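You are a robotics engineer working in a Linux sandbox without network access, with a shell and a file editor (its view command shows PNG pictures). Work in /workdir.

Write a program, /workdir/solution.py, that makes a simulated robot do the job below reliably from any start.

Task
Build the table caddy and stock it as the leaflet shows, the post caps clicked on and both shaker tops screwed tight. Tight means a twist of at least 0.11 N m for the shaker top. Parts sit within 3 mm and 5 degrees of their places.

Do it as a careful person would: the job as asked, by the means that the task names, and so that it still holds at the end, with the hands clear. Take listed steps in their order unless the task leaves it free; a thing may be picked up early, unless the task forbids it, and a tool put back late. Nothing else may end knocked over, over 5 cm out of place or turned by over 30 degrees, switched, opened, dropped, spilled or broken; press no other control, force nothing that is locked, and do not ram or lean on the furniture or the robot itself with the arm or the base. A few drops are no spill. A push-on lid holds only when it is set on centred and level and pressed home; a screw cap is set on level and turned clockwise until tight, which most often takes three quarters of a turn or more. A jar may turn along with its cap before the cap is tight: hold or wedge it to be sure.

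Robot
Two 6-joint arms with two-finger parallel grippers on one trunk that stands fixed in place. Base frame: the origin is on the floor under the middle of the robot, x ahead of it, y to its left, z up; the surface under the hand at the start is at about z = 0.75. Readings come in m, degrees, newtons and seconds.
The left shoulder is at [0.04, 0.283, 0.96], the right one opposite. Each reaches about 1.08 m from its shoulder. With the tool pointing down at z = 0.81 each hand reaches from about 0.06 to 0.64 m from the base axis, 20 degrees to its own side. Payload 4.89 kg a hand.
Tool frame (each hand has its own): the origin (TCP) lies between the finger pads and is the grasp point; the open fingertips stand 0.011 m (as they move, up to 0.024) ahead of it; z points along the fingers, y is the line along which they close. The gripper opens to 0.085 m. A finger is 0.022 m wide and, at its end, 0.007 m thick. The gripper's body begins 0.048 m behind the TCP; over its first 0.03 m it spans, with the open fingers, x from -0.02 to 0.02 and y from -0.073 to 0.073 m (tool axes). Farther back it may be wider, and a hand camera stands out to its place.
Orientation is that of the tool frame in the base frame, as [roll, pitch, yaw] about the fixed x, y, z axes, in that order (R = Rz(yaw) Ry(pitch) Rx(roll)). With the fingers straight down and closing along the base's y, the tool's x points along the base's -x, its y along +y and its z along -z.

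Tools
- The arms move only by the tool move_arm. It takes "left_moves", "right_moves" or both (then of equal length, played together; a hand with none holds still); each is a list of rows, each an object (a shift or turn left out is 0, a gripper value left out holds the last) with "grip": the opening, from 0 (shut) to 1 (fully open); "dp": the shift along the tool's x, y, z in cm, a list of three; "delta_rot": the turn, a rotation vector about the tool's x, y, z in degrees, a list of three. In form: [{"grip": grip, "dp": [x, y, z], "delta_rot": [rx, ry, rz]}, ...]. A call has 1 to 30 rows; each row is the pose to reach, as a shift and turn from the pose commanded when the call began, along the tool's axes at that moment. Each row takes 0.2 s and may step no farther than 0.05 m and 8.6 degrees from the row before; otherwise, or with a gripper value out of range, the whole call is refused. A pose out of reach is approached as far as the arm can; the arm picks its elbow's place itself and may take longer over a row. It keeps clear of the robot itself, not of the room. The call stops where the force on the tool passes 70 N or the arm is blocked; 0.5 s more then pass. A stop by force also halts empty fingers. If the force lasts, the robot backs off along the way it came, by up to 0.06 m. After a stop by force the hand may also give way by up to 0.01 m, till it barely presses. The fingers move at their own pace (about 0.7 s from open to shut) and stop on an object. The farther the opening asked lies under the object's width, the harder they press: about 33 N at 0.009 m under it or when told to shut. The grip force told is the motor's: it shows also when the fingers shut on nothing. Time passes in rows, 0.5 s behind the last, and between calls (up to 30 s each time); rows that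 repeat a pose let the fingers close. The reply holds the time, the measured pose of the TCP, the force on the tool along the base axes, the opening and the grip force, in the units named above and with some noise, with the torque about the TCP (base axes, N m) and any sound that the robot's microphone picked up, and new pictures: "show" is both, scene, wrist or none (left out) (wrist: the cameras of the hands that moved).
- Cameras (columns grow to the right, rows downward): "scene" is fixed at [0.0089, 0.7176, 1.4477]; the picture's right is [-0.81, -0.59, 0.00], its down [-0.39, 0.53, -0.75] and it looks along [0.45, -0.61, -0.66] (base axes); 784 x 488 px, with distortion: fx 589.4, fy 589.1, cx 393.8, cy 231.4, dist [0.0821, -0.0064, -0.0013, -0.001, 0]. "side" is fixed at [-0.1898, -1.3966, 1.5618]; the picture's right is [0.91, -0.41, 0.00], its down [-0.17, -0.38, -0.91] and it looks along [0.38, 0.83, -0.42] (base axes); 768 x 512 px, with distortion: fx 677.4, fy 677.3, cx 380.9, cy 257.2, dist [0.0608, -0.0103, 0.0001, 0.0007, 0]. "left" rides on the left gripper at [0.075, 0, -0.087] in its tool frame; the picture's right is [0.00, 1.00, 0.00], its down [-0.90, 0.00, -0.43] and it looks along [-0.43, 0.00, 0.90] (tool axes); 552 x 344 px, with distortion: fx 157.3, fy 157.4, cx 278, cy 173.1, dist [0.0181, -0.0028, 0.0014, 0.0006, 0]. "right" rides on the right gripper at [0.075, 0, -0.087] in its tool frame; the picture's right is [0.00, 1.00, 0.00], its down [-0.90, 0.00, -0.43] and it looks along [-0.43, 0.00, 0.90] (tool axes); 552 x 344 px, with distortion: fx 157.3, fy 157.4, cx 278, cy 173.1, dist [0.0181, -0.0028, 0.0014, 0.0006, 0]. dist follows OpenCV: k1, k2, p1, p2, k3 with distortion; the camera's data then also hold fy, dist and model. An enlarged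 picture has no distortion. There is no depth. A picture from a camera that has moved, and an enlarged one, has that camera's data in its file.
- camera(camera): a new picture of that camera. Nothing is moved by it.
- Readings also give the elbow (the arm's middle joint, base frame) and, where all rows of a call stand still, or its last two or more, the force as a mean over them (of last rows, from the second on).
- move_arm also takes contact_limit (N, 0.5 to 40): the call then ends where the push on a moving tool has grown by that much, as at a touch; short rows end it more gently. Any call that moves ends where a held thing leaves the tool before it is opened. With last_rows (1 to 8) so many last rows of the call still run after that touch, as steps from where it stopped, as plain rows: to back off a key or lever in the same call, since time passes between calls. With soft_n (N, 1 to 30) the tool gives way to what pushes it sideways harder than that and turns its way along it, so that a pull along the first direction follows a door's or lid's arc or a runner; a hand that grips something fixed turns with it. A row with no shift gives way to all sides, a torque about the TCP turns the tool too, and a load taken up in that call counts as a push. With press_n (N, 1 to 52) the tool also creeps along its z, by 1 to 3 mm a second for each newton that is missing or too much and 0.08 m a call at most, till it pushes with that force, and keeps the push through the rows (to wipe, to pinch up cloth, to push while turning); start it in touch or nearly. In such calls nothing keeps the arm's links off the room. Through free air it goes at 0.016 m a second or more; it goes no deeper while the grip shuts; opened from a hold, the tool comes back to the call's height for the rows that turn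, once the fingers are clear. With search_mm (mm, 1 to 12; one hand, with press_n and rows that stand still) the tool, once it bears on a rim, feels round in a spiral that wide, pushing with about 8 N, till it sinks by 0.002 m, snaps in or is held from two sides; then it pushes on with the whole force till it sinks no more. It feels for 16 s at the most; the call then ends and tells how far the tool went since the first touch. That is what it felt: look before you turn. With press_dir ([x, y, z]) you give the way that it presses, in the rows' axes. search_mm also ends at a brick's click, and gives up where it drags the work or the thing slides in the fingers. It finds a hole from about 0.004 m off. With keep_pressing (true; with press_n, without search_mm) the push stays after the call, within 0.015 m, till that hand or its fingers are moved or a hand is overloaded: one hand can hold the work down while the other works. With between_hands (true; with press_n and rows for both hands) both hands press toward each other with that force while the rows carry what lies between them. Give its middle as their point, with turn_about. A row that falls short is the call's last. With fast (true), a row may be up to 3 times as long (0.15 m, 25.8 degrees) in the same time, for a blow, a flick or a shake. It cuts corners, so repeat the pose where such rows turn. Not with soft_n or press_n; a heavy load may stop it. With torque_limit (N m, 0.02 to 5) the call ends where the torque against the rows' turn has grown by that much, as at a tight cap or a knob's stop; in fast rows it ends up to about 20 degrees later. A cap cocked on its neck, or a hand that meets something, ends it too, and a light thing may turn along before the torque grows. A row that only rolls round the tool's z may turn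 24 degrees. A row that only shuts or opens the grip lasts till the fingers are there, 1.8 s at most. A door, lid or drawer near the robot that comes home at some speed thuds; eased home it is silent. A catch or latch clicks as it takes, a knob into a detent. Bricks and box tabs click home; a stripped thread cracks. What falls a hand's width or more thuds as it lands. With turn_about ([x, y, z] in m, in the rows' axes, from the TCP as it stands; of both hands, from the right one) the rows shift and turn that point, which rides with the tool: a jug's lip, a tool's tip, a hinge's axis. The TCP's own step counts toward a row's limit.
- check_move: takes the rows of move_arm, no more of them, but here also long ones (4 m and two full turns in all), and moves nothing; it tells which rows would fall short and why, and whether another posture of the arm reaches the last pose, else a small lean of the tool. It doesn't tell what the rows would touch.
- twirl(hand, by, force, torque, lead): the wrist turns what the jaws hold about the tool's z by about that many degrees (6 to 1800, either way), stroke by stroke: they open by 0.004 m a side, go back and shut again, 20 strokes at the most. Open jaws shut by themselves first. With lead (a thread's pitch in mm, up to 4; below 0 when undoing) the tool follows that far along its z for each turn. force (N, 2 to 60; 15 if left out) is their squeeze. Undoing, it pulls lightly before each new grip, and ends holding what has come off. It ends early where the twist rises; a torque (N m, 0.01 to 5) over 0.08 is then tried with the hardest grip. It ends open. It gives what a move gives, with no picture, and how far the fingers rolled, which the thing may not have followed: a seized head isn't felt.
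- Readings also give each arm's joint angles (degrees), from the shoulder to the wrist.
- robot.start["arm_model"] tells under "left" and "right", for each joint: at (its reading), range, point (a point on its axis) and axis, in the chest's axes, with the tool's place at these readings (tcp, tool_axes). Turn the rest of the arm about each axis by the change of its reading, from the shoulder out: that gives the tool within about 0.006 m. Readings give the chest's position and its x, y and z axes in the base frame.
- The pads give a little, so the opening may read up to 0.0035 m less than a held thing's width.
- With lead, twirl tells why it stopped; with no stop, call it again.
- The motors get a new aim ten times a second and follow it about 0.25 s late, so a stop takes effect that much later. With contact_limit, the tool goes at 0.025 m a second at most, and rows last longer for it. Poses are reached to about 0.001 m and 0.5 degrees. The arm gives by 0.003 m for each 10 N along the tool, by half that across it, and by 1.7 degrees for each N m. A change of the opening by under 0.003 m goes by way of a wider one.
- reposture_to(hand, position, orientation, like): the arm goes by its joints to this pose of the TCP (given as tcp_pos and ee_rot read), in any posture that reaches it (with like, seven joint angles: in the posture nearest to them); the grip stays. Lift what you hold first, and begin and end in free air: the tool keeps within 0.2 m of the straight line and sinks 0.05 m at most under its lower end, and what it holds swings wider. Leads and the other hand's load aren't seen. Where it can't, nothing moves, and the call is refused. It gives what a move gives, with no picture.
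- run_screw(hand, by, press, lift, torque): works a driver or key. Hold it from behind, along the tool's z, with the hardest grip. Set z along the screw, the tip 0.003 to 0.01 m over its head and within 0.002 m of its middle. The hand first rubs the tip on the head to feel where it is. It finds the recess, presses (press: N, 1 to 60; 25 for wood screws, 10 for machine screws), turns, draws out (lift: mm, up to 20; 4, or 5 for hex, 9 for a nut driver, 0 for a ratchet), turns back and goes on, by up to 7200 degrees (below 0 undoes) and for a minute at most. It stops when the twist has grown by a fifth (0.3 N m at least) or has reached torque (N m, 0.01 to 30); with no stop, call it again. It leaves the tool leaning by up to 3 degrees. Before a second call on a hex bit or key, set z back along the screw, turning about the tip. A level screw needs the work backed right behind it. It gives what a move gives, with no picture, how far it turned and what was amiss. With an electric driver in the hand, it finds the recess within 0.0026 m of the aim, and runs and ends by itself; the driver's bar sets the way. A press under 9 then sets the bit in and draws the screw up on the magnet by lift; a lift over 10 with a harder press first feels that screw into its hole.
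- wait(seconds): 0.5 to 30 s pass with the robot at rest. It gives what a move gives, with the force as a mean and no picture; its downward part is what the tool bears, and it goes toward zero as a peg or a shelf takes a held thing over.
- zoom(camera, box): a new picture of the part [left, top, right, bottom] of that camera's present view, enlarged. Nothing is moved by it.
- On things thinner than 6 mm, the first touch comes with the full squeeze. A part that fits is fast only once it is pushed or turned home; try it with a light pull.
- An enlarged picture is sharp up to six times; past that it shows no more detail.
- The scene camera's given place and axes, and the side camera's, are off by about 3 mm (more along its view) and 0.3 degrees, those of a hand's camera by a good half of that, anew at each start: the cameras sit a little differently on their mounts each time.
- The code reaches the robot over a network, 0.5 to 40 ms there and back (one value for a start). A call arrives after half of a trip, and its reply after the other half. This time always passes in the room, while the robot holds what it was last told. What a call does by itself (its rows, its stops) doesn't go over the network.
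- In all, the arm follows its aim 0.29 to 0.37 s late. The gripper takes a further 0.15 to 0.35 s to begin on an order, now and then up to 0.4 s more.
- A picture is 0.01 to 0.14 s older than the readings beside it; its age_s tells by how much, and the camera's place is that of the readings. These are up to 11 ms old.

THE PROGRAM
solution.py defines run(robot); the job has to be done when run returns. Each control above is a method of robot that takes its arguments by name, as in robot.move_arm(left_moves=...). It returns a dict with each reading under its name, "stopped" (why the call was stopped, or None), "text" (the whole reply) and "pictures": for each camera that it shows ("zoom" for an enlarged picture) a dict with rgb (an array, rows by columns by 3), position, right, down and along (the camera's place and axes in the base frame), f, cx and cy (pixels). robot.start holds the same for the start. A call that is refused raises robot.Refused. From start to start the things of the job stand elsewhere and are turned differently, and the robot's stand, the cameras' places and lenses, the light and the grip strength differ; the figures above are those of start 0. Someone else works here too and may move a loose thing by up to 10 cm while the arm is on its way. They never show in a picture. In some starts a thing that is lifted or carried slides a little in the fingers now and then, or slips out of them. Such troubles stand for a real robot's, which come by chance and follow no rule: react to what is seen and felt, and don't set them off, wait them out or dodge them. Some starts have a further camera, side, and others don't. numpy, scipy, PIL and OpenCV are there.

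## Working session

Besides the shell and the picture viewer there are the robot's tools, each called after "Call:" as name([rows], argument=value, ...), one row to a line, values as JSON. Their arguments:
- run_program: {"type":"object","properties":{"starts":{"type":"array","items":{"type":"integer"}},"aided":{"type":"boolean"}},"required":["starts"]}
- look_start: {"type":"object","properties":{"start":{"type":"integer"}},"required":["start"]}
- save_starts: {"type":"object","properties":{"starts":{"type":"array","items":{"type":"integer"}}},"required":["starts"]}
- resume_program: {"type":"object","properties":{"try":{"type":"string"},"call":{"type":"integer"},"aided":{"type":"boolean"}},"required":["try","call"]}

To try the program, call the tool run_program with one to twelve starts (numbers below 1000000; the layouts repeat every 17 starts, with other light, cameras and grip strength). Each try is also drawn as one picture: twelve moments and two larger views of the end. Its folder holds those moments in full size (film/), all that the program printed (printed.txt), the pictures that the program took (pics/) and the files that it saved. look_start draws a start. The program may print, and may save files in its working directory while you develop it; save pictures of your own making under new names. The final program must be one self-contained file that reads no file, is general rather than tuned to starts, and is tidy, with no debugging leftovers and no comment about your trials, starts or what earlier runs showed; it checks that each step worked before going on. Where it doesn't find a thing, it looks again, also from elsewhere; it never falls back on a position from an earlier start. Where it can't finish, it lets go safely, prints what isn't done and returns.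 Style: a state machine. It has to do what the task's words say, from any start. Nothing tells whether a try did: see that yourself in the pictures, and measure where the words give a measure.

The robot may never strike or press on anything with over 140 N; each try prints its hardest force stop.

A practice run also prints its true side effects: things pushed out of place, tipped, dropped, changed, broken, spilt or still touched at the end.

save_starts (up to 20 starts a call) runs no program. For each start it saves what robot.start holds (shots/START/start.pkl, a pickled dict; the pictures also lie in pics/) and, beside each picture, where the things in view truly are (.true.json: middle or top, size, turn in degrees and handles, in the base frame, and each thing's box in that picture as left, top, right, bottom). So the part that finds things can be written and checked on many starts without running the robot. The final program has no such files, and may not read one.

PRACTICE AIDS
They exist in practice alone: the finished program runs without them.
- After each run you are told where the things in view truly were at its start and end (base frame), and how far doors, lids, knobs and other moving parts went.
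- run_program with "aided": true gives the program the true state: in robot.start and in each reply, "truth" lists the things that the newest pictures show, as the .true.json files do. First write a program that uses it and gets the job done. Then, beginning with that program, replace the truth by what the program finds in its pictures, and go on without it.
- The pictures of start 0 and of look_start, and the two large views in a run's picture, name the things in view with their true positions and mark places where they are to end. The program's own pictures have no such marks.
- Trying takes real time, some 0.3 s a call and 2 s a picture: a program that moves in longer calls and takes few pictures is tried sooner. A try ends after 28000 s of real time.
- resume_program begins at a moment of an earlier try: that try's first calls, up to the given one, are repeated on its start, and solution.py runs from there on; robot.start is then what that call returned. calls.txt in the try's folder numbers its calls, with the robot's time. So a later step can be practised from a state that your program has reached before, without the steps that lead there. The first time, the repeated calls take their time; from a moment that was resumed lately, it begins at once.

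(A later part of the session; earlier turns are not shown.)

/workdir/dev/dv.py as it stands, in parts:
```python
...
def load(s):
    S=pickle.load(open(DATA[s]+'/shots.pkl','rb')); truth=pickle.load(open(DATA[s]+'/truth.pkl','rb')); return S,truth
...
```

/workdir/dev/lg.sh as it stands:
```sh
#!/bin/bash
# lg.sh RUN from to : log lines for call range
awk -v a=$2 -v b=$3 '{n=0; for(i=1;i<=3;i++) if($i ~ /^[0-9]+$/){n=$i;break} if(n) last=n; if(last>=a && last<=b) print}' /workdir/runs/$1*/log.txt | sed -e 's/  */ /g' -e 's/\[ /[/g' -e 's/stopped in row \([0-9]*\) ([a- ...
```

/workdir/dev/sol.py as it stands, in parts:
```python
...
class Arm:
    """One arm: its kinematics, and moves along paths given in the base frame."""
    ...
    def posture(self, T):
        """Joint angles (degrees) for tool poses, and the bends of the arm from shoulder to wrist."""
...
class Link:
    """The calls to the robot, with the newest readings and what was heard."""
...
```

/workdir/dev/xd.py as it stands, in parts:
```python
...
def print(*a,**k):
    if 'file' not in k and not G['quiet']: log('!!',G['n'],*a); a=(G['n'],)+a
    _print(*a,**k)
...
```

```bash
cd /workdir && cat > tmp/t5.py <<'EOF'
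import sys,pickle; sys.path.insert(0,'/workdir/dev')
from sol import *
np.set_printoptions(precision=2,suppress=True,linewidth=200)
class R: start=pickle.load(open('shots/0/start.pkl','rb'))
a=Arm(Link(R),'left')
for tag,A,T,q in pickle.load(open('runs/035_start0/rec.pkl','rb')):
    if tag.strip() in('step','ease') or tag=='long':
        qa,qt=a.posture(A)[0],a.posture(T)[0]
        print(tag[:5],qa,'|',qt,'|',qt-qa)
EOF
python3 tmp/t5.py | sed -e 's/  */ /g' | tail -42
```

```text
 ease [ 15.53 1.68 103.11 104.38 89.87 17.81] | [ 15.43 1.86 102.93 104.06 89.66 17.83] | [-0.1 0.18 -0.18 -0.32 -0.21 0.02]
long [-28.28 -22.18 123.66 90.42 86.91 15.41] | [-28.1 -22.07 123.42 90.18 86.86 15.49] | [ 0.18 0.1 -0.23 -0.24 -0.05 0.08]
 ease [-28.28 -20.46 128.69 97.17 86.91 15.41] | [-28.3 -20.49 128.74 97.04 87. 15.29] | [-0.03 -0.03 0.05 -0.13 0.09 -0.12]
long [ -13.79 -6.23 112.68 112.37 102.94 -114.89] | [ -13.81 -6.31 112.76 112.28 102.86 -115.05] | [-0.02 -0.08 0.09 -0.09 -0.08 -0.16]
 ease [ -13.79 -4.23 117.1 118.8 102.94 -114.89] | [ -13.76 -4.09 116.99 118.74 102.85 -115.11] | [ 0.03 0.14 -0.11 -0.05 -0.08 -0.22]
long [-26.85 -20.33 118.05 100.9 70.53 -80.53] | [-26.78 -20.18 117.84 100.69 70.53 -80.68] | [ 0.07 0.15 -0.21 -0.21 -0.01 -0.15]
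 ease [-26.85 -19.14 123.26 107.3 70.53 -80.53] | [-26.84 -19.04 123.17 107.15 70.52 -80.74] | [ 0.01 0.1 -0.09 -0.15 -0.01 -0.21]
long [-26.42 -17.94 113. 97.31 78.83 -78.55] | [-26.52 -18.04 113.08 97.26 78.61 -78.9 ] | [-0.11 -0.1 0.08 -0.05 -0.22 -0.36]
 ease [-26.42 -17.09 118.34 103.5 78.83 -78.55] | [-26.56 -17.09 118.44 103.56 78.61 -78.94] | [-0.14 0. 0.1 0.06 -0.22 -0.39]
long [ 12.01 -5.17 116.29 111.11 90. 12.01] | [ 11.88 -5.28 116.27 111.05 90.22 11.78] | [-0.12 -0.11 -0.01 -0.06 0.22 -0.22]
 step [ 12. -5.13 116.25 111.12 90. 12. ] | [ 11.87 -5.29 116.28 111.05 90.22 11.77] | [-0.13 -0.16 0.03 -0.07 0.22 -0.23]
 step [ 11.99 -5.1 116.22 111.12 90. 11.99] | [ 11.96 -5.16 116.16 111.06 90.22 11.86] | [-0.03 -0.06 -0.06 -0.06 0.22 -0.13]
 step [ 11.98 -5.06 116.18 111.12 90. 11.98] | [ 11.95 -5.13 116.27 111.19 90.22 11.85] | [-0.03 -0.07 0.08 0.06 0.22 -0.13]
 step [ 11.97 -5.02 116.15 111.13 90. 11.97] | [ 11.95 -5.14 116.25 111.17 90.22 11.85] | [-0.03 -0.12 0.11 0.04 0.22 -0.13]
 step [ 11.97 -4.98 116.11 111.13 90. 11.97] | [ 12.03 -4.97 116.15 111.24 90.22 11.93] | [ 0.07 0.01 0.04 0.1 0.22 -0.03]
 step [ 11.96 -4.94 116.08 111.14 90. 11.96] | [ 12.03 -4.97 116.15 111.24 90.22 11.93] | [ 0.08 -0.03 0.08 0.1 0.22 -0.02]
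 step [ 11.95 -4.9 116.04 111.14 90. 11.95] | [ 12.03 -4.97 116.15 111.24 90.22 11.93] | [ 0.08 -0.07 0.11 0.1 0.22 -0.02]
 step [ 11.94 -4.87 116.01 111.14 90. 11.94] | [ 12.15 -4.84 116.02 111.23 90.22 12.05] | [0.21 0.02 0.01 0.09 0.22 0.11]
 step [ 11.95 -4.9 116.04 111.14 90. 11.95] | [ 12.14 -4.85 116.03 111.23 90.22 12.04] | [ 0.19 0.05 -0.02 0.09 0.22 0.09]
 step [ 11.96 -4.94 116.08 111.14 90. 11.96] | [ 12.14 -4.85 116.03 111.23 90.22 12.04] | [ 0.18 0.09 -0.05 0.1 0.22 0.08]
 step [ 11.97 -4.98 116.11 111.13 90. 11.97] | [ 12.06 -4.97 116.12 111.21 90.22 11.96] | [ 0.09 0.01 0.01 0.07 0.22 -0.01]
 step [ 11.97 -5.02 116.15 111.13 90. 11.97] | [ 12.06 -4.97 116.12 111.21 90.22 11.96] | [ 0.08 0.05 -0.03 0.08 0.22 -0.02]
 step [ 11.98 -5.06 116.18 111.12 90. 11.98] | [ 11.95 -5.13 116.28 111.21 90.22 11.85] | [-0.03 -0.07 0.09 0.08 0.22 -0.13]
 step [ 11.99 -5.1 116.22 111.12 90. 11.99] | [ 12.05 -5.17 116.33 111.22 90.22 11.95] | [ 0.06 -0.07 0.11 0.1 0.22 -0.04]
 step [ 12. -5.13 116.25 111.12 90. 12. ] | [ 12.05 -5.17 116.33 111.22 90.22 11.95] | [ 0.05 -0.03 0.08 0.1 0.22 -0.05]
 step [ 12.01 -5.17 116.29 111.11 90. 12.01] | [ 12.18 -5.23 116.38 111.21 90.22 12.08] | [ 0.17 -0.05 0.09 0.1 0.22 0.07]
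 step [ 11.97 -5.2 116.31 111.11 90. 11.97] | [ 12.18 -5.23 116.38 111.21 90.22 12.08] | [ 0.21 -0.03 0.07 0.1 0.22 0.11]
 step [ 11.93 -5.22 116.32 111.11 90. 11.93] | [ 12.07 -5.36 116.48 111.18 90.22 11.97] | [ 0.14 -0.14 0.16 0.07 0.22 0.04]
 step [ 11.89 -5.24 116.34 111.11 90. 11.89] | [ 11.96 -5.3 116.46 111.22 90.22 11.86] | [ 0.07 -0.06 0.12 0.11 0.22 -0.03]
 step [ 11.85 -5.26 116.36 111.1 90. 11.85] | [ 11.96 -5.3 116.46 111.22 90.22 11.86] | [ 0.11 -0.04 0.1 0.12 0.22 0.01]
 step [ 11.81 -5.28 116.38 111.1 90. 11.81] | [ 11.96 -5.3 116.46 111.22 90.22 11.86] | [ 0.15 -0.02 0.08 0.12 0.22 0.05]
 step [ 11.77 -5.3 116.4 111.1 90. 11.77] | [ 11.85 -5.37 116.4 111.09 90.22 11.75] | [ 0.08 -0.07 -0. -0.01 0.22 -0.02]
 step [ 11.73 -5.32 116.42 111.1 90. 11.73] | [ 11.85 -5.37 116.4 111.09 90.22 11.75] | [ 0.12 -0.05 -0.02 -0.01 0.22 0.02]
 step [ 11.69 -5.35 116.44 111.09 90. 11.69] | [ 11.85 -5.37 116.4 111.09 90.22 11.75] | [ 0.15 -0.03 -0.04 -0.01 0.22 0.05]
 step [ 11.69 -5.29 116.56 111.27 90. 11.69] | [ 11.82 -5.35 116.53 111.25 90.22 11.72] | [ 0.13 -0.06 -0.03 -0.03 0.22 0.03]
 step [ 11.69 -5.23 116.68 111.45 90. 11.69] | [ 11.86 -5.16 116.63 111.53 90.22 11.76] | [ 0.17 0.07 -0.04 0.08 0.22 0.07]
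 step [ 11.69 -5.16 116.8 111.63 90. 11.69] | [ 11.86 -5.13 116.73 111.66 90.22 11.76] | [ 0.17 0.04 -0.06 0.03 0.22 0.07]
 step [ 11.69 -5.1 116.91 111.81 90. 11.69] | [ 11.88 -5.04 116.95 111.97 90.22 11.78] | [0.19 0.06 0.04 0.16 0.22 0.09]
 step [ 11.69 -5.04 117.03 111.99 90. 11.69] | [ 11.88 -5.05 116.94 111.95 90.22 11.78] | [ 0.19 -0. -0.09 -0.04 0.22 0.09]
 step [ 11.69 -4.98 117.15 112.17 90. 11.69] | [ 11.89 -4.94 117.05 112.17 90.22 11.79] | [ 0.2 0.04 -0.1 -0. 0.22 0.1 ]
 step [ 11.69 -4.92 117.27 112.35 90. 11.69] | [ 11.88 -4.89 117.23 112.39 90.22 11.78] | [ 0.19 0.02 -0.04 0.04 0.22 0.09]
 step [ 11.69 -4.85 117.38 112.53 90. 11.69] | [ 11.88 -4.79 117.39 112.66 90.22 11.78] | [0.19 0.07 0. 0.13 0.22 0.09]
```

```bash
cd /workdir && dev/lg.sh 034 283 355 150 | grep -v "^ >" | sed -e 's/ w=.*//' | awk '{$2="";print}'
```

```text
283  l 2 True [481.8 126.6 981.8] err [0.5 -0.4 -0.4] [0. 0.1 -0.2] F=[-0.3 0.3 -0.2] M=[0.03 0. -0.01]
284  l 14 contact=4 True [483.4 126.1 928.5] err [2.1 -0.9 1. ] [0. 0.1 -0.2] F=[0.2 0.1 -1.5] M=[-0.02 0. 0.01]
285  l 3 True [483.4 126.1 928.7] err [0.4 -0.2 0.4] [-0. -0.1 -0. ] F=[0.2 -0.5 -0.1] M=[0.03 0.04 -0.03]
286  l 3 True [481.3 126.8 926.4] err [0. -0.2 0. ] [0. 0.1 0.3] F=[0.4 -0.8 -1.9] M=[-0.01 0.01 -0.02]
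287  l 3 True [481.4 126.9 925. ] err [0.1 -0.1 -0.3] [0. 0.1 0.3] F=[0.4 0. 0.5] M=[0. -0.01 -0.01]
288  l 3 True [481.9 127.7 923.9] err [0.6 0.7 -0.3] [0. 0.1 0.3] F=[0. 0.4 -0.7] M=[0. 0.02 -0.02]
289  l 3 True [481.7 126.6 922.9] err [0.4 -0.4 -0.2] [0.3 -0.4 -0.2] F=[0.1 -1.2 0.2] M=[0. -0.02 -0.03]
290  l 3 True [481.3 127.1 923.1] err [0. 0.1 1.1] [0.1 -0.3 -0.2] F=[0. -0.8 1.6] M=[0.19 -0.05 -0.06]
291  l 3 True [481.3 127. 923.5] err [0.3 -0.3 0. ] [-0. -0.3 -0.2] F=[-0.1 -0.2 0.6] M=[0.15 -0.04 -0.04]
292  l 3 True [480.7 126.7 923. ] err [-0.3 -0.6 0.6] [0.2 -0.4 -0.3] F=[1. 0.3 1.8] M=[0.24 -0.08 -0.08]
293  l 7 contact=6 False [480.3 125.7 920.9] err [-0.7 -1.6 25.4] [-0.4 -0.4 -0.2] F=[1.4 -4.7 -1.7] M=[-0.21 -0.06 -0.02]
!!  Trouble: the handle does not go down to its place.
==  recover 431s real 336 cpu 61 handle
294  l 1 w0 True [480.4 126.1 921.3] err [0.1 0.4 0.4] [-0.1 0.3 0.1] F=[0.3 -2.9 -1.4] M=[-0.31 -0.08 0. ]
295  l 11 True [481.2 126.9 1036.4] err [0.9 1.2 1.5] [0.4 0.4 0. ] F=[-0.1 -0.5 -0.7] M=[0.03 -0.02 -0.01]
296  r 1 w85 True [689.8 -90.5 1096.2] err [0.2 -0.2 0.4] [-0. -0. -0.] F=[0.5 0. 0.3] M=[-0.04 0.04 -0.03]
297  r 2 True [689.8 -90.5 1096.2] err [0.2 -0.2 0.4] [-0. -0. -0.] F=[-0.4 -0.5 0.7] M=[0.01 -0.02 0. ]
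==  carry 437s real 341 cpu 62 handle
298  l 4 True [481.8 125.3 980.3] err [0.5 -1.7 -1.7] [0. -0.1 0.3] F=[-0.3 0.2 -1. ] M=[0.02 0. 0.02]
==  fit 438s real 342 cpu 62 handle
299  r 3 True [689.6 -90.4 1093.8] err [-0.6 -0.1 0.6] [-0.1 -0.2 -0. ] F=[-0.1 0. -0.2] M=[0.02 0. 0. ]
304  l 2 True [481.2 128.5 980.6] err [-0.2 0.6 0. ] [-0. 0.1 -0.1] F=[0. 0.5 -0.9] M=[0.01 -0.02 -0.02]
305  l 14 contact=4 True [481.8 128.4 929.4] err [0.4 0.5 2. ] [-0. 0.1 -0.1] F=[0.2 -0.1 -1.9] M=[-0.01 0.03 0. ]
306  l 3 True [481.8 128.4 929.4] err [0.1 0.1 0.4] [-0. 0. -0.] F=[0. -0.1 -0.7] M=[0. 0.01 0. ]
307  l 3 True [480.9 128. 926.1] err [-0.5 0.1 -0.2] [-0. 0.2 0.3] F=[-0.3 -0.7 -0.4] M=[0.04 -0.01 0. ]
308  l 3 True [481.6 128.4 925. ] err [0.2 0.5 -0.2] [-0. 0.1 0.4] F=[-0.1 -0.6 -1.1] M=[-0.01 -0.01 -0.01]
309  l 3 True [481.1 127.8 924.4] err [-0.3 -0.1 0.3] [-0.1 -0.2 0.1] F=[0.6 0. 0.7] M=[-0.12 0. 0.04]
310  l 3 True [481.2 127.8 923.9] err [-0.2 -0.1 0.9] [-0.3 -0.2 0.1] F=[-0.2 1.7 2.1] M=[-0.22 0.02 0.01]
311  l 3 True [481.2 127.7 924.2] err [0. -0.4 -0.3] [-0.1 -0.2 0.1] F=[-0.7 0.5 0.8] M=[-0.12 0.01 -0.01]
312  l 3 True [480.6 128.5 923.8] err [-0.6 0.4 0.4] [-0.2 -0.2 0.2] F=[-0.3 0.5 2.1] M=[-0.21 -0.05 0.01]
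313  l 3 True [481.7 127.4 924.3] err [0.2 -0. -0.6] [-0. 0.1 0.1] F=[0.8 0.2 0.9] M=[-0.14 -0.02 0.06]
314  l 3 True [482.1 128. 925. ] err [0.3 -0.4 -0.9] [0.3 0.2 0. ] F=[-0.2 0.1 -0.8] M=[0.03 -0.02 0.01]
315  l 3 True [482.5 128.1 924.4] err [0.7 -0.3 -0.4] [-0. 0.2 0. ] F=[0.1 0.1 1.3] M=[-0.16 0.01 -0.01]
316  l 3 True [480.3 127.9 925.8] err [-0.5 0.1 -0.1] [0.3 0.2 0. ] F=[-0.2 -0.1 -1.2] M=[-0.01 -0.01 -0.01]
317  l 3 True [481.3 128.2 924.5] err [0.5 0.4 -0.3] [0.2 0.2 0. ] F=[-0.2 0.9 -0.8] M=[-0.03 0.02 -0.02]
318  l 3 True [481. 128.3 923.2] err [0.2 0.5 -0.5] [0.2 0.2 0. ] F=[-0.5 -0.1 -0.6] M=[-0.03 0.01 -0.03]
319  l 3 True [481. 128.1 922.7] err [0.2 0.3 0.1] [0.3 0.2 0. ] F=[-1.1 -1.2 0.8] M=[0.01 -0.01 0.02]
320  l 3 True [481.1 127.8 922.4] err [0.3 0. 0.9] [0.4 -0.1 0.1] F=[-1.3 -1.7 4.7] M=[0.28 0.01 0.05]
321  l 3 True [482.1 127.7 922.7] err [-0. 0.2 -0.3] [0.2 -0. 0.2] F=[-0.5 0. 1.1] M=[0.17 0.1 0.07]
322  l 3 True [481.1 129. 924.3] err [-0.1 0.3 -0.2] [-0.2 -0.2 0.1] F=[0.6 -1.3 -0.4] M=[-0.04 0.01 0.03]
323  l 3 True [481. 128.7 923.3] err [-0.2 -0. -0.1] [-0.1 -0.1 0.1] F=[0.5 -0.4 0.4] M=[-0.02 -0.01 -0.01]
324  l 3 True [481. 128.4 923. ] err [-0.2 -0.3 0.7] [-0. -0.2 0.1] F=[-0.8 -1.7 1.5] M=[0.1 0.01 -0.01]
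325  l 7 contact=6 False [481.3 127.8 922. ] err [0.1 -0.9 26.6] [-0.3 -0.2 0.1] F=[0.4 -2.2 -0.7] M=[-0.23 -0.04 -0.04]
!!  Trouble: the handle does not go down to its place.
==  recover 470s real 373 cpu 62 handle
326  l 1 w0 True [481.3 128.2 922.4] err [0. 0.4 0.4] [-0.1 0.1 -0. ] F=[0.1 -2.2 -1.1] M=[-0.26 -0.02 0.01]
327  l 11 True [480.2 129.1 1036.8] err [-1.1 1.3 0.8] [0.5 0.1 -0.4] F=[-0.3 0.4 -0.9] M=[-0.03 0.02 0.02]
328  r 1 w85 True [689.6 -90.4 1093.9] err [-0.4 -0.1 0.4] [-0. -0.1 -0. ] F=[0.2 -0.3 0. ] M=[0. -0.02 0.01]
329  r 2 True [689.6 -90.4 1093.9] err [-0.4 -0.1 0.4] [-0. -0.1 -0. ] F=[0. -0.1 0. ] M=[-0.01 0.02 -0.02]
==  carry 476s real 378 cpu 62 handle
330  l 4 True [481.8 127.7 981.4] err [0.4 -0.2 -0.5] [0.1 -0.2 0.2] F=[-0.8 0.9 -0.4] M=[0.01 0.01 -0.04]
==  fit 478s real 379 cpu 63 handle
331  r 3 True [690.3 -90. 1094.9] err [-0.1 0.1 1.2] [-0.1 -0.2 -0. ] F=[-1.3 0. 0.3] M=[-0.04 -0.02 0.01]
336  l 2 True [481.8 127.8 981.3] err [0.5 -0.7 -0.3] [0.1 -0.1 0.1] F=[-0.2 -0.3 -0.2] M=[-0.02 0.01 -0.02]
337  l 14 contact=4 True [482. 128.9 927. ] err [0.7 0.4 0.3] [0.1 -0.1 0.1] F=[0.8 0.1 -0.5] M=[0. 0. -0.03]
338  l 3 True [482. 128.9 927.1] err [0.5 0.3 0.3] [0.1 -0.1 0.1] F=[-0.5 0.1 -0.1] M=[0.02 -0.02 0.01]
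339  l 3 True [481.2 128.3 926.5] err [-0.1 -0.2 0.9] [-0.2 0.3 0.1] F=[0.1 -0.4 0.5] M=[-0.05 0. 0.01]
340  l 3 True [481.1 128.3 924.3] err [-0.2 -0.2 -0.2] [-0.2 0.3 0.1] F=[0.5 0. -0.2] M=[0.01 -0.03 0. ]
341  l 3 True [481.2 128.1 924.1] err [-0.1 -0.4 0.7] [-0.1 0. -0.3] F=[-0.8 -0.1 -0.2] M=[-0.08 0. 0.03]
342  l 3 True [481.3 128. 923.5] err [0. -0.5 1.2] [-0.2 0.1 -0.3] F=[-0.1 1.1 3.2] M=[-0.13 0.04 0. ]
343  l 3 True [481. 128.4 923.6] err [-0. -0.3 -0.2] [-0.2 0. -0.2] F=[-0.8 0.3 0.5] M=[-0.14 0.02 -0.01]
344  l 3 True [481.3 128.1 924.9] err [-0. 0.1 -0.3] [0. 0. -0.2] F=[0.1 -0.2 -1.2] M=[0.01 0.01 -0.01]
345  l 3 True [481.4 128.1 924.1] err [0.1 0.1 -0. ] [-0.1 0. -0.3] F=[0.4 0.1 -0.2] M=[-0.06 -0.02 0. ]
346  l 3 True [481.4 128.1 923.8] err [0.1 0.1 0.8] [-0.2 0. -0.3] F=[-0.8 0.3 2.2] M=[-0.17 -0.03 -0.02]
347  l 3 True [481.4 128. 924.5] err [-0.3 -1. -0. ] [0. 0. -0.2] F=[-0.8 -0.5 -0.1] M=[-0.03 0.02 -0.02]
348  l 3 True [481.8 129.3 923.3] err [0.1 0.3 -0.1] [-0.1 0. 0.2] F=[-0.1 -0.7 -0.6] M=[-0.03 -0.01 -0.04]
349  l 3 True [481.8 129. 922.9] err [0.1 0. 0.6] [0.1 0. 0.2] F=[-0.5 -1.6 1.7] M=[0.06 -0.02 -0.04]
350  l 3 True [481.7 128.8 922.7] err [0. -0.2 1.5] [0.2 0. 0.2] F=[-0.2 -1.6 4.9] M=[0.11 0.05 -0.04]
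351  l 3 True [480.8 128.1 922.3] err [0.2 -0.3 -0.4] [0. 0.1 0.3] F=[-0.2 -0.1 -1.3] M=[0. 0.01 0.03]
352  l 3 True [480.9 128.1 921.9] err [0.3 -0.3 0.3] [0. 0. 0.3] F=[0.8 0. -0.9] M=[-0.01 0.01 0.01]
353  l 7 contact=6 False [480.3 128.6 896.5] err [-0.3 0.2 1.8] [-0.2 0. -0.2] F=[0.4 0.2 -0.5] M=[-0.07 0. 0.06]
354  l 1 w10 True [480.3 128.6 896.5] err [0. 0. 0.] [0. 0. 0.] F=[0. 0.2 -0.5] M=[0.01 0. 0.01]
355  l 9 True [480.6 130.7 985.5] err [-0.1 -1. -0.9] [0. 0. 0.] F=[0.1 0.4 -0.8] M=[0.02 -0.01 0.01]
==  choose 510s real 407 cpu 63 handle
==  inspect 510s real 407 cpu 63
```

```bash
cd /workdir && dev/lg.sh 034 678 690 170 | awk '{$2="";print}' | sed -e 's/w=.*STOP/STOP/'| cut -c1-150; echo; dev/lg.sh 034 722 749 170 | awk '{$2="";print}'| sed -e 's/w=.*STOP/STOP/'| cut -c1-150; echo;  dev/lg.sh 034 838 880 170 | awk '{$2="";print}'| sed -e 's/w=.*STOP/STOP/'| cut -c1-150
```

```text
678  r 2 True [454.1 211.9 948.4] err [0.2 -0.3 0.2] [0.2 0. 0. ] F=[0.3 0.3 0.1] M=[0.01 0.01 0.04] w=34.5
679  r 18 contact=3 True [454.5 211.5 876.9] err [0.6 -0.7 -0.6] [0.2 0. 0. ] F=[0.7 0. 0.2] M=[-0.02 -0.01 -0.01] w=34.5
680  r 7 contact=3 False [453.9 212.4 868.3] err [-0. 0.2 4.8] [0.2 0. 0. ] F=[-0.3 0. 1. ] M=[-0.01 -0.03 -0.02] STOP7 touch
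681  r 8 press_n=4 True [454. 212.7 868.2] err [0.1 0.3 -0.1] [-0.1 0. -0.1] F=[-0.5 0.3 4.1] M=[-0.08 -0.01 0. ] w=34.5
682  r 2 True [454. 212.7 868.2] err [0. 0. 0.] [0. 0. 0.] F=[-0.4 0.7 4.2] M=[-0.07 0.01 0. ] w=34.5
683  r 23 torque_=0.13 True [454.4 212.3 866.6] err [0.4 -0.4 -0.7] [0.1 -0. 0.3] F=[0.6 1.3 2.3] M=[0.06 -0.09 -0.02] w=34.3
684  r 2 True [454.2 214.6 866.6] err [-0.1 -0.8 -0.2] [-0.2 0.2 0.2] F=[1. -2. 3.] M=[-0.11 0.04 0.01] w=34.3
685  r 1 w42 True [453.2 215.4 865.6] err [-1. 0.3 -1.1] [-0.1 0.1 0.1] F=[-0.2 1. 1. ] M=[0. -0.01 0.02] w=42.1
686  r 18 True [453.3 213.6 862.4] err [-0.3 0.7 -1.4] [-0.1 -0.1 0.1] F=[0.4 0.6 0.3] M=[-0.02 -0.02 -0.03] w=42.1
687  r 1 w0 True [453.2 213.4 862.3] err [-0.3 0.1 -0.8] [-0.1 -0.1 0.1] F=[-0.2 -0.8 -0.7] M=[0.02 -0.05 0.01] w=34.0
688  r 23 torque_=0.13 False [453.8 213.4 861.8] err [0.2 0.5 -1.2] [-0.1 -0.2 47.6] F=[1.2 -1.1 -0.2] M=[-0.08 0.01 -0.03] STOP16 the torque grew by 
689  r 3 True [453.7 213.3 861.8] err [0.1 0.4 -0. ] [0.1 -0.2 0.1] F=[0.3 0.3 0. ] M=[-0.05 0. -0.03] w=34.0
690  r 3 True [453.9 213.3 861.8] err [0.3 0.4 -0. ] [0.1 -0.2 0.1] F=[0.7 -0.7 0.3] M=[0.01 -0.06 0. ] w=34.0

722  r 43 torque_=0.13 True [453.6 212.7 864. ] err [-0. -0.2 1. ] [0.2 -0.1 -0.1] F=[-1.9 1.2 4.3] M=[-0.02 0.04 0.03] w=34.0
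723  r 1 w42 True [453.5 212.7 864. ] err [-0.1 -0.2 1. ] [0.2 -0.1 -0.1] F=[0.1 0.3 0.6] M=[-0.04 0.01 0. ] w=42.0
724  r 18 True [454. 212.6 863.7] err [0.4 -0.3 -0.1] [0.2 0.2 0.1] F=[-0.1 -0.4 -0.2] M=[-0.01 -0.03 0.01] w=42.0
725  r 1 w0 True [454. 212.8 863.8] err [0.2 0.1 0. ] [0.2 -0. -0.1] F=[0.1 0.2 1.3] M=[0.05 0.01 0.02] w=33.6
727  r 43 torque_=0.13 True [453.4 212.4 862.9] err [-0.2 -0.5 -0.1] [-0.2 0. 0. ] F=[0.3 0.4 2.6] M=[-0.01 0.01 0.06] w=33.6
728  r 1 w42 True [453.3 212.8 862. ] err [-0.2 0.1 -1. ] [-0.1 0. 0. ] F=[-0.1 -0.4 1. ] M=[-0.01 0.03 -0.05] w=41.9
729  r 18 True [453.7 213.3 863.4] err [0.1 0.4 -0.4] [-0. -0. -0.1] F=[-0.4 -0.3 -0.7] M=[0.03 0.03 0.02] w=41.9
730  r 1 w0 True [453.7 213.3 863.5] err [0. 0.2 -0.1] [-0. -0. -0.] F=[-0.2 -0.1 0.4] M=[0.01 0.01 -0.04] w=33.8
732  r 43 torque_=0.13 True [453.6 212.8 862.6] err [-0. -0.1 -0.4] [0. 0.1 -0.2] F=[-0.7 -0.1 0.3] M=[-0.02 0. 0.05] w=33.8
733  r 1 w42 True [453.6 212.8 862.6] err [-0. -0. -0.2] [0. 0.1 -0.1] F=[-0.2 -0.9 0.2] M=[-0.04 0. -0.01] w=42.2
734  r 18 True [453.4 213. 863.9] err [-0.2 0.1 0.1] [0.1 0.2 0.1] F=[-0.1 -0.4 -0.1] M=[-0.01 0.02 -0.02] w=42.2
735  r 1 w0 True [453.5 213. 863.9] err [-0. 0.1 0. ] [0. -0. 0.1] F=[0.6 0.1 0.5] M=[-0.02 0.04 0.01] w=33.6
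736  r 43 torque_=0.13 False [453.5 213.1 863.7] err [-0.1 0.2 0.7] [-0.1 0. 91. ] F=[-0.1 0.4 0. ] M=[0.02 0. -0.11] STOP13 the torque grew by the am
737  r 3 True [453.5 213.1 863.7] err [-0.1 0.2 1.6] [-0. 0.1 0.2] F=[-0.1 -0.6 2.9] M=[-0.01 0.01 0.03] w=33.6
738  r 3 True [453.6 212.9 863.6] err [-0. 0. 1.5] [0.1 0.1 0.4] F=[-1.3 -0.1 6.2] M=[-0.02 0.04 0.09] w=33.6
739  r 3 True [453.7 213. 863.7] err [0.1 0.1 1.6] [0. 0.1 0.6] F=[-4.3 -0.3 6.5] M=[-0.07 0.06 0.12] w=33.6
740  r 3 True [453.7 213.1 863.6] err [0.1 0.2 1.5] [0.1 0.2 0.4] F=[-3.3 -1.1 7. ] M=[-0.04 0.03 0.15] w=33.6
741  r 3 True [453.7 213. 863.6] err [0.1 0.1 1.5] [0.1 0.2 0.7] F=[-0.7 -1.4 6.8] M=[-0.05 0. 0.28] w=34.1
742  r 3 True [453.7 213.1 863.6] err [0.1 0.2 1.5] [0.1 0.2 0.6] F=[-1.8 -1.7 6.7] M=[-0.06 0.05 0.14] w=34.1
743  r 3 True [453.7 213. 863.5] err [0.1 0.1 1.4] [0. 0.1 0.6] F=[-0.4 -1.9 6. ] M=[-0.03 0.01 0.39] w=34.1
744  r 3 True [453.7 213. 863.5] err [0.1 0.1 1.4] [0. 0.1 0.4] F=[-1.7 -0.9 6.8] M=[-0.04 0.01 0.24] w=34.1
745  r 2 True [453.7 213. 863.5] err [0. 0. 0.] [0.1 -0.1 -0.1] F=[-0.1 0. 3.7] M=[-0.04 -0.01 -0.04] w=34.1
>  turn_back SALT sup 0.79 n 26 d=(-0.2 1.2 0.7) r=(-0.0 0.0 3.4) (454.7 212.5 768.2) yaw -122.6 tilt 0.2
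747  r 8 True [455. 212.6 863.5] err [1. 1.4 0. ] [0.3 0. 0.2] F=[1. 2.8 4.6] M=[0.08 0. -0.02] w=34.1
748  r 1 w39 True [455. 212.6 863.4] err [1. 1.4 -0.1] [0.3 0. 0.3] F=[-0.2 0.6 0.1] M=[0.01 -0.02 0. ] w=39.2
749  r 11 True [455. 210.4 976.5] err [1. -0.8 -1. ] [0.3 0. 0.3] F=[-0.6 -0.4 -0.5] M=[0.01 -0.02 -0.03] w=39.2
==  choose 1260s real 1054 cpu 95 shaker top
==  take 1260s real 1054 cpu 95 shaker top
>  shaker top left cost 5.3 open 49 tool (314.0 -282.2 786.9) yaw 5.0 tilt 179.9 grasp (0.0 0.0 29.6) yaw 180.0 tilt 180.0

838  l 3 True [455.4 41.6 863.5] err [0.6 0.4 2. ] [0.1 -0.6 0.1] F=[0.9 0.8 7.1] M=[-0.04 -0.01 -0.01] w=34.0
839  l 3 True [455.5 41. 863.5] err [0.7 -0.2 2. ] [0.3 -0.4 0.1] F=[1.3 1.2 6.7] M=[-0.08 0. 0.03] w=34.0
840  l 3 True [455.6 41.1 863.5] err [0.8 -0.1 2. ] [0.2 -0.3 0.1] F=[-0.2 1.3 7.4] M=[-0.04 -0.09 0.03] w=34.0
841  l 3 True [455.5 41.5 863.4] err [0.7 0.3 1.9] [0.1 -0.4 0.1] F=[0.5 -0.7 7.7] M=[-0.06 0.01 0.02] w=34.0
842  l 3 True [455.9 41.3 863.4] err [1.1 0.1 1.9] [0.2 -0.3 0.1] F=[-1.1 0.6 7.4] M=[-0.13 -0.01 0.01] w=34.0
843  l 3 True [455.6 41.5 863.4] err [0.8 0.3 1.9] [0. -0.4 0.1] F=[1.5 1.1 9.9] M=[-0.06 -0.04 0.04] w=34.0
844  l 3 True [455.7 41. 863.5] err [0.9 -0.2 2. ] [0.3 -0.4 0.1] F=[0.2 1.3 9.8] M=[-0.07 -0.01 -0.01] w=34.0
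845  l 3 True [455.6 41.3 863.4] err [0.8 0.1 2. ] [0.1 -0.3 -0.1] F=[2.5 -0.2 9.4] M=[-0.09 -0.08 0.02] w=34.0
846  l 3 True [455.5 40.8 863.5] err [0.7 -0.4 2.1] [0.4 -0.4 -0.2] F=[-0.8 2.1 9.6] M=[-0.09 -0.02 -0.01] w=34.0
847  l 3 True [455.5 40.8 863.5] err [0.7 -0.4 2.1] [0.3 -0.3 -0.1] F=[-0.2 0.6 6.1] M=[-0.05 -0.03 0.01] w=33.7
848  l 3 True [455.4 41.3 863.4] err [0.6 0.1 2. ] [0. -0.4 -0. ] F=[0.4 0.3 6.5] M=[-0.16 -0.01 0.06] w=33.7
849  l 3 True [455.5 40.8 863.5] err [0.7 -0.4 2.1] [0.3 -0.3 -0. ] F=[1.4 1. 6.6] M=[-0.04 -0.04 0.01] w=33.7
850  l 3 True [455.2 41.2 863.4] err [0.4 -0. 2. ] [0.1 -0.4 0.1] F=[2.2 0. 7. ] M=[-0.17 -0.06 0.01] w=33.7
851  l 3 True [455.1 41.1 863.4] err [0.3 -0.1 2. ] [0.2 -0.4 0.2] F=[1.7 0.2 9.9] M=[-0.17 -0.07 0. ] w=33.7
852  l 2 True [455.1 41.3 863.4] err [0.3 0.1 0.6] [0.1 -0.3 0. ] F=[1.2 -1.3 4.7] M=[-0.25 -0.01 -0.01] w=33.7
853  l 1 w42 True [455.3 41.3 863.4] err [0.5 0.1 0.6] [0.1 -0.3 0. ] F=[0.4 -0.1 -0.1] M=[-0.02 0.03 -0.03] w=42.3
854  l 18 True [455.3 41.3 862.7] err [0.5 0.1 -1. ] [0.4 0.1 0. ] F=[0. -1.1 -0.2] M=[0. 0. -0.01] w=42.3
855  l 1 w0 True [455.4 41.4 862.8] err [0.3 0.1 -0.3] [0.2 0. 0. ] F=[-0.3 0.2 0.3] M=[-0.04 -0.01 -0.01] w=33.7
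857  l 43 torque_=0.13 True [454.7 41.5 862.1] err [-0.1 0.3 -0.7] [-0.2 -0.1 0.1] F=[0.9 -0.8 0.2] M=[-0.02 0. 0.02] w=33.7
858  l 1 w42 True [454.7 41.5 862. ] err [-0. 0.2 -0.5] [-0.1 -0.1 0.1] F=[1.3 -0.4 -0.2] M=[0. 0.01 0.03] w=41.9
859  l 18 True [454.9 41.2 863.2] err [0.1 -0. -0.5] [0.2 0.1 0. ] F=[-0.5 0.3 0.3] M=[0.01 0. -0.02] w=41.9
860  l 1 w0 True [454.9 41.1 863.2] err [0.1 -0.1 -0.2] [0.1 -0.1 -0.1] F=[0.5 -0.7 -0.5] M=[0.01 -0.03 0. ] w=33.6
862  l 43 torque_=0.13 True [454.4 41.4 862.3] err [-0.4 0.2 -0.5] [-0.2 -0. 0.1] F=[1.4 -0.6 0.2] M=[-0.03 -0.04 0.05] w=33.6
863  l 1 w42 True [454.4 41.4 862.3] err [-0.2 0.1 -0.3] [-0.1 -0. 0.1] F=[-0.1 -0.1 -0.1] M=[-0.02 -0.02 0.03] w=41.9
864  l 18 True [455.4 41.3 864.4] err [0.6 0.1 0.7] [0.2 -0.1 -0.1] F=[-0.3 -0.1 0.6] M=[0.01 -0.02 -0.01] w=41.9
865  l 1 w0 True [455.2 41.2 864.4] err [0.1 -0.1 0.3] [0. 0.1 -0.1] F=[-1.6 -0.4 0.1] M=[-0.01 0.01 -0.01] w=33.8
867  l 43 torque_=0.13 True [454.6 41.1 863.4] err [-0.2 -0.1 0.6] [-0.3 -0.1 -0.1] F=[-0.9 0.3 2.8] M=[-0.02 0. 0.05] w=33.8
868  l 1 w42 True [454.9 41. 862.5] err [0.2 -0.2 -0.6] [0.2 0.2 -0.1] F=[0.5 0.1 -0.7] M=[0. 0. -0.02] w=42.1
869  l 18 True [454.7 41.2 862.4] err [-0.1 -0. -1.3] [0.2 0.1 -0.1] F=[0.5 0.6 0. ] M=[-0.04 -0.01 0.02] w=42.1
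870  l 1 w0 True [454.7 41.2 862.4] err [-0. -0. -0.6] [0.1 0. -0. ] F=[-0.6 0.2 -0.2] M=[-0.01 -0.03 -0.02] w=33.5
872  l 43 torque_=0.13 False [454.9 41.8 860.3] err [0.1 0.6 -2.5] [0. -0.2 20.4] F=[0.1 1.2 1. ] M=[0. -0.02 -0.11] STOP8 the torque grew by the amou
873  l 3 True [454.9 41.5 860.4] err [0.1 0.3 -1.1] [0.2 -0.2 0.5] F=[-2.5 2.3 -0.8] M=[0.1 0.05 0.07] w=33.9
874  l 3 True [454.9 41. 860.2] err [0.1 -0.2 -1.3] [0.1 0.2 0.6] F=[-0.2 4.6 -0.1] M=[0.15 -0.04 0.36] w=33.9
875  l 3 True [454.9 41. 860.3] err [0.1 -0.2 -1.2] [0.2 0.3 0.4] F=[-1.3 4.3 0.5] M=[0.12 -0.04 0.28] w=33.9
876  l 2 True [454.7 40.9 860.3] err [-0.2 -0.1 0. ] [0.2 -0.1 0.1] F=[0. 2.7 0.7] M=[0.13 0.03 0.05] w=33.9
>  turn_back PEPPER sup 0.62 n 37 d=(0.8 -0.4 0.3) r=(-0.0 0.0 1.8) (453.9 40.8 767.7) yaw -124.8 tilt 0.4
878  l 8 True [454.8 41.8 860.6] err [-2. -1.7 0.3] [-0.3 0.3 -0.2] F=[-4.5 -1. 1.7] M=[-0.08 0.08 0.03] w=33.9
879  l 1 w39 True [454.7 41.8 860.6] err [-2.1 -1.7 0.3] [-0.3 0.1 -0.2] F=[-0.3 0.3 0.1] M=[-0.01 -0.06 -0.02] w=39.0
880  l 12 True [458.3 43.8 981.2] err [1.5 0.3 0.9] [-0.3 0.1 -0.2] F=[0.7 0.1 0. ] M=[-0.01 0. -0.02] w=39.0
==  choose 1521s real 1351 cpu 106 shaker top
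==  inspect 1521s real 1351 cpu 106
```

```bash
cd /workdir && grep -n "press_n\|twirl\|torque" dev/old/x*.py | cut -c1-220; ls runs | tr '\n' ' '
```

```text
dev/old/x10.py:22:    a.play([a.aim]*5,press_n=4); print(' press',rel(G,a.tcp),fm(a),said(L)[:80]); potyaw(b,a,pot,base,p)
dev/old/x10.py:24:        A=a.aim; ok=a.play([A@spin(Z,y) for y in range(5,61,5)],press_n=3,torque_limit=.1); print(' turn',i,ok,rel(G,a.tcp),fm(a),said(L)[:120]); potyaw(b,a,pot,base,p)
dev/old/x11.py:9:    a.play([a.aim]*8,press_n=4); print(' press',rel(G,a.tcp),fm(a),said(L)[:80]); potyaw(b,a,pot,base,p)
dev/old/x11.py:13:        ok=a.play([blend(A,A2,y/60)@spin(Z,y) for y in range(4,61,4)],press_n=2,torque_limit=.1); print(' turn',i,ok,rel(G,a.tcp),fm(a),said(L)[:60]); potyaw(b,a,pot,base,p)
dev/old/x12.py:13:            A=a.aim; ok=a.play([A@spin(Z,y) for y in (2,4,6,8,10,10,10,10)],press_n=4); print(' turn',i,j,rel(G,a.tcp)[:22],fm(a),said(L)[:60])
dev/old/x13.py:9:    a.play([a.aim]*8,press_n=4); print(' press',rel(G,a.tcp),fm(a),said(L)[:80]); potyaw(b,a,pot,base,p)
dev/old/x13.py:13:        ok=a.play([moved(A,-Z*y/60*.42*MM)@spin(Z,y) for y in list(range(st,61,st))+[60,60]],torque_limit=.16); print(' turn',i,ok,'%.1f'%F,rel(G,a.tcp)[:-1],fm(a),said(L)[:30])
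dev/old/x7.py:15:            a.play([a.aim]*6,press_n=n); print(' press',n,rel(G,a.tcp),fm(a),said(L))
002_start0 003_start0 004_start0 005_start0 006_start0 007_start0 007_start11 007_start12 007_start13 007_start14 007_start16 007_start2 007_start3 007_start5 007_start6 008_start0 009_start0 010_start0 011_start0 012_start0 013_start0 014_start18 014_start19 014_start20 014_start21 014_start22 014_start23 014_start24 014_start25 014_start26 014_start27 014_start28 014_start29 015_start30 015_start31 015_start32 015_start33 016_start0 017_start0 018_start0 019_start0 020_start0 021_start0 022_start0 023_start0 024_start0 025_start0 026_start0 027_start0 028_start0 029_start0 030_start0 031_start0 032_start0 033_start0 034_start0 035_start0 
```

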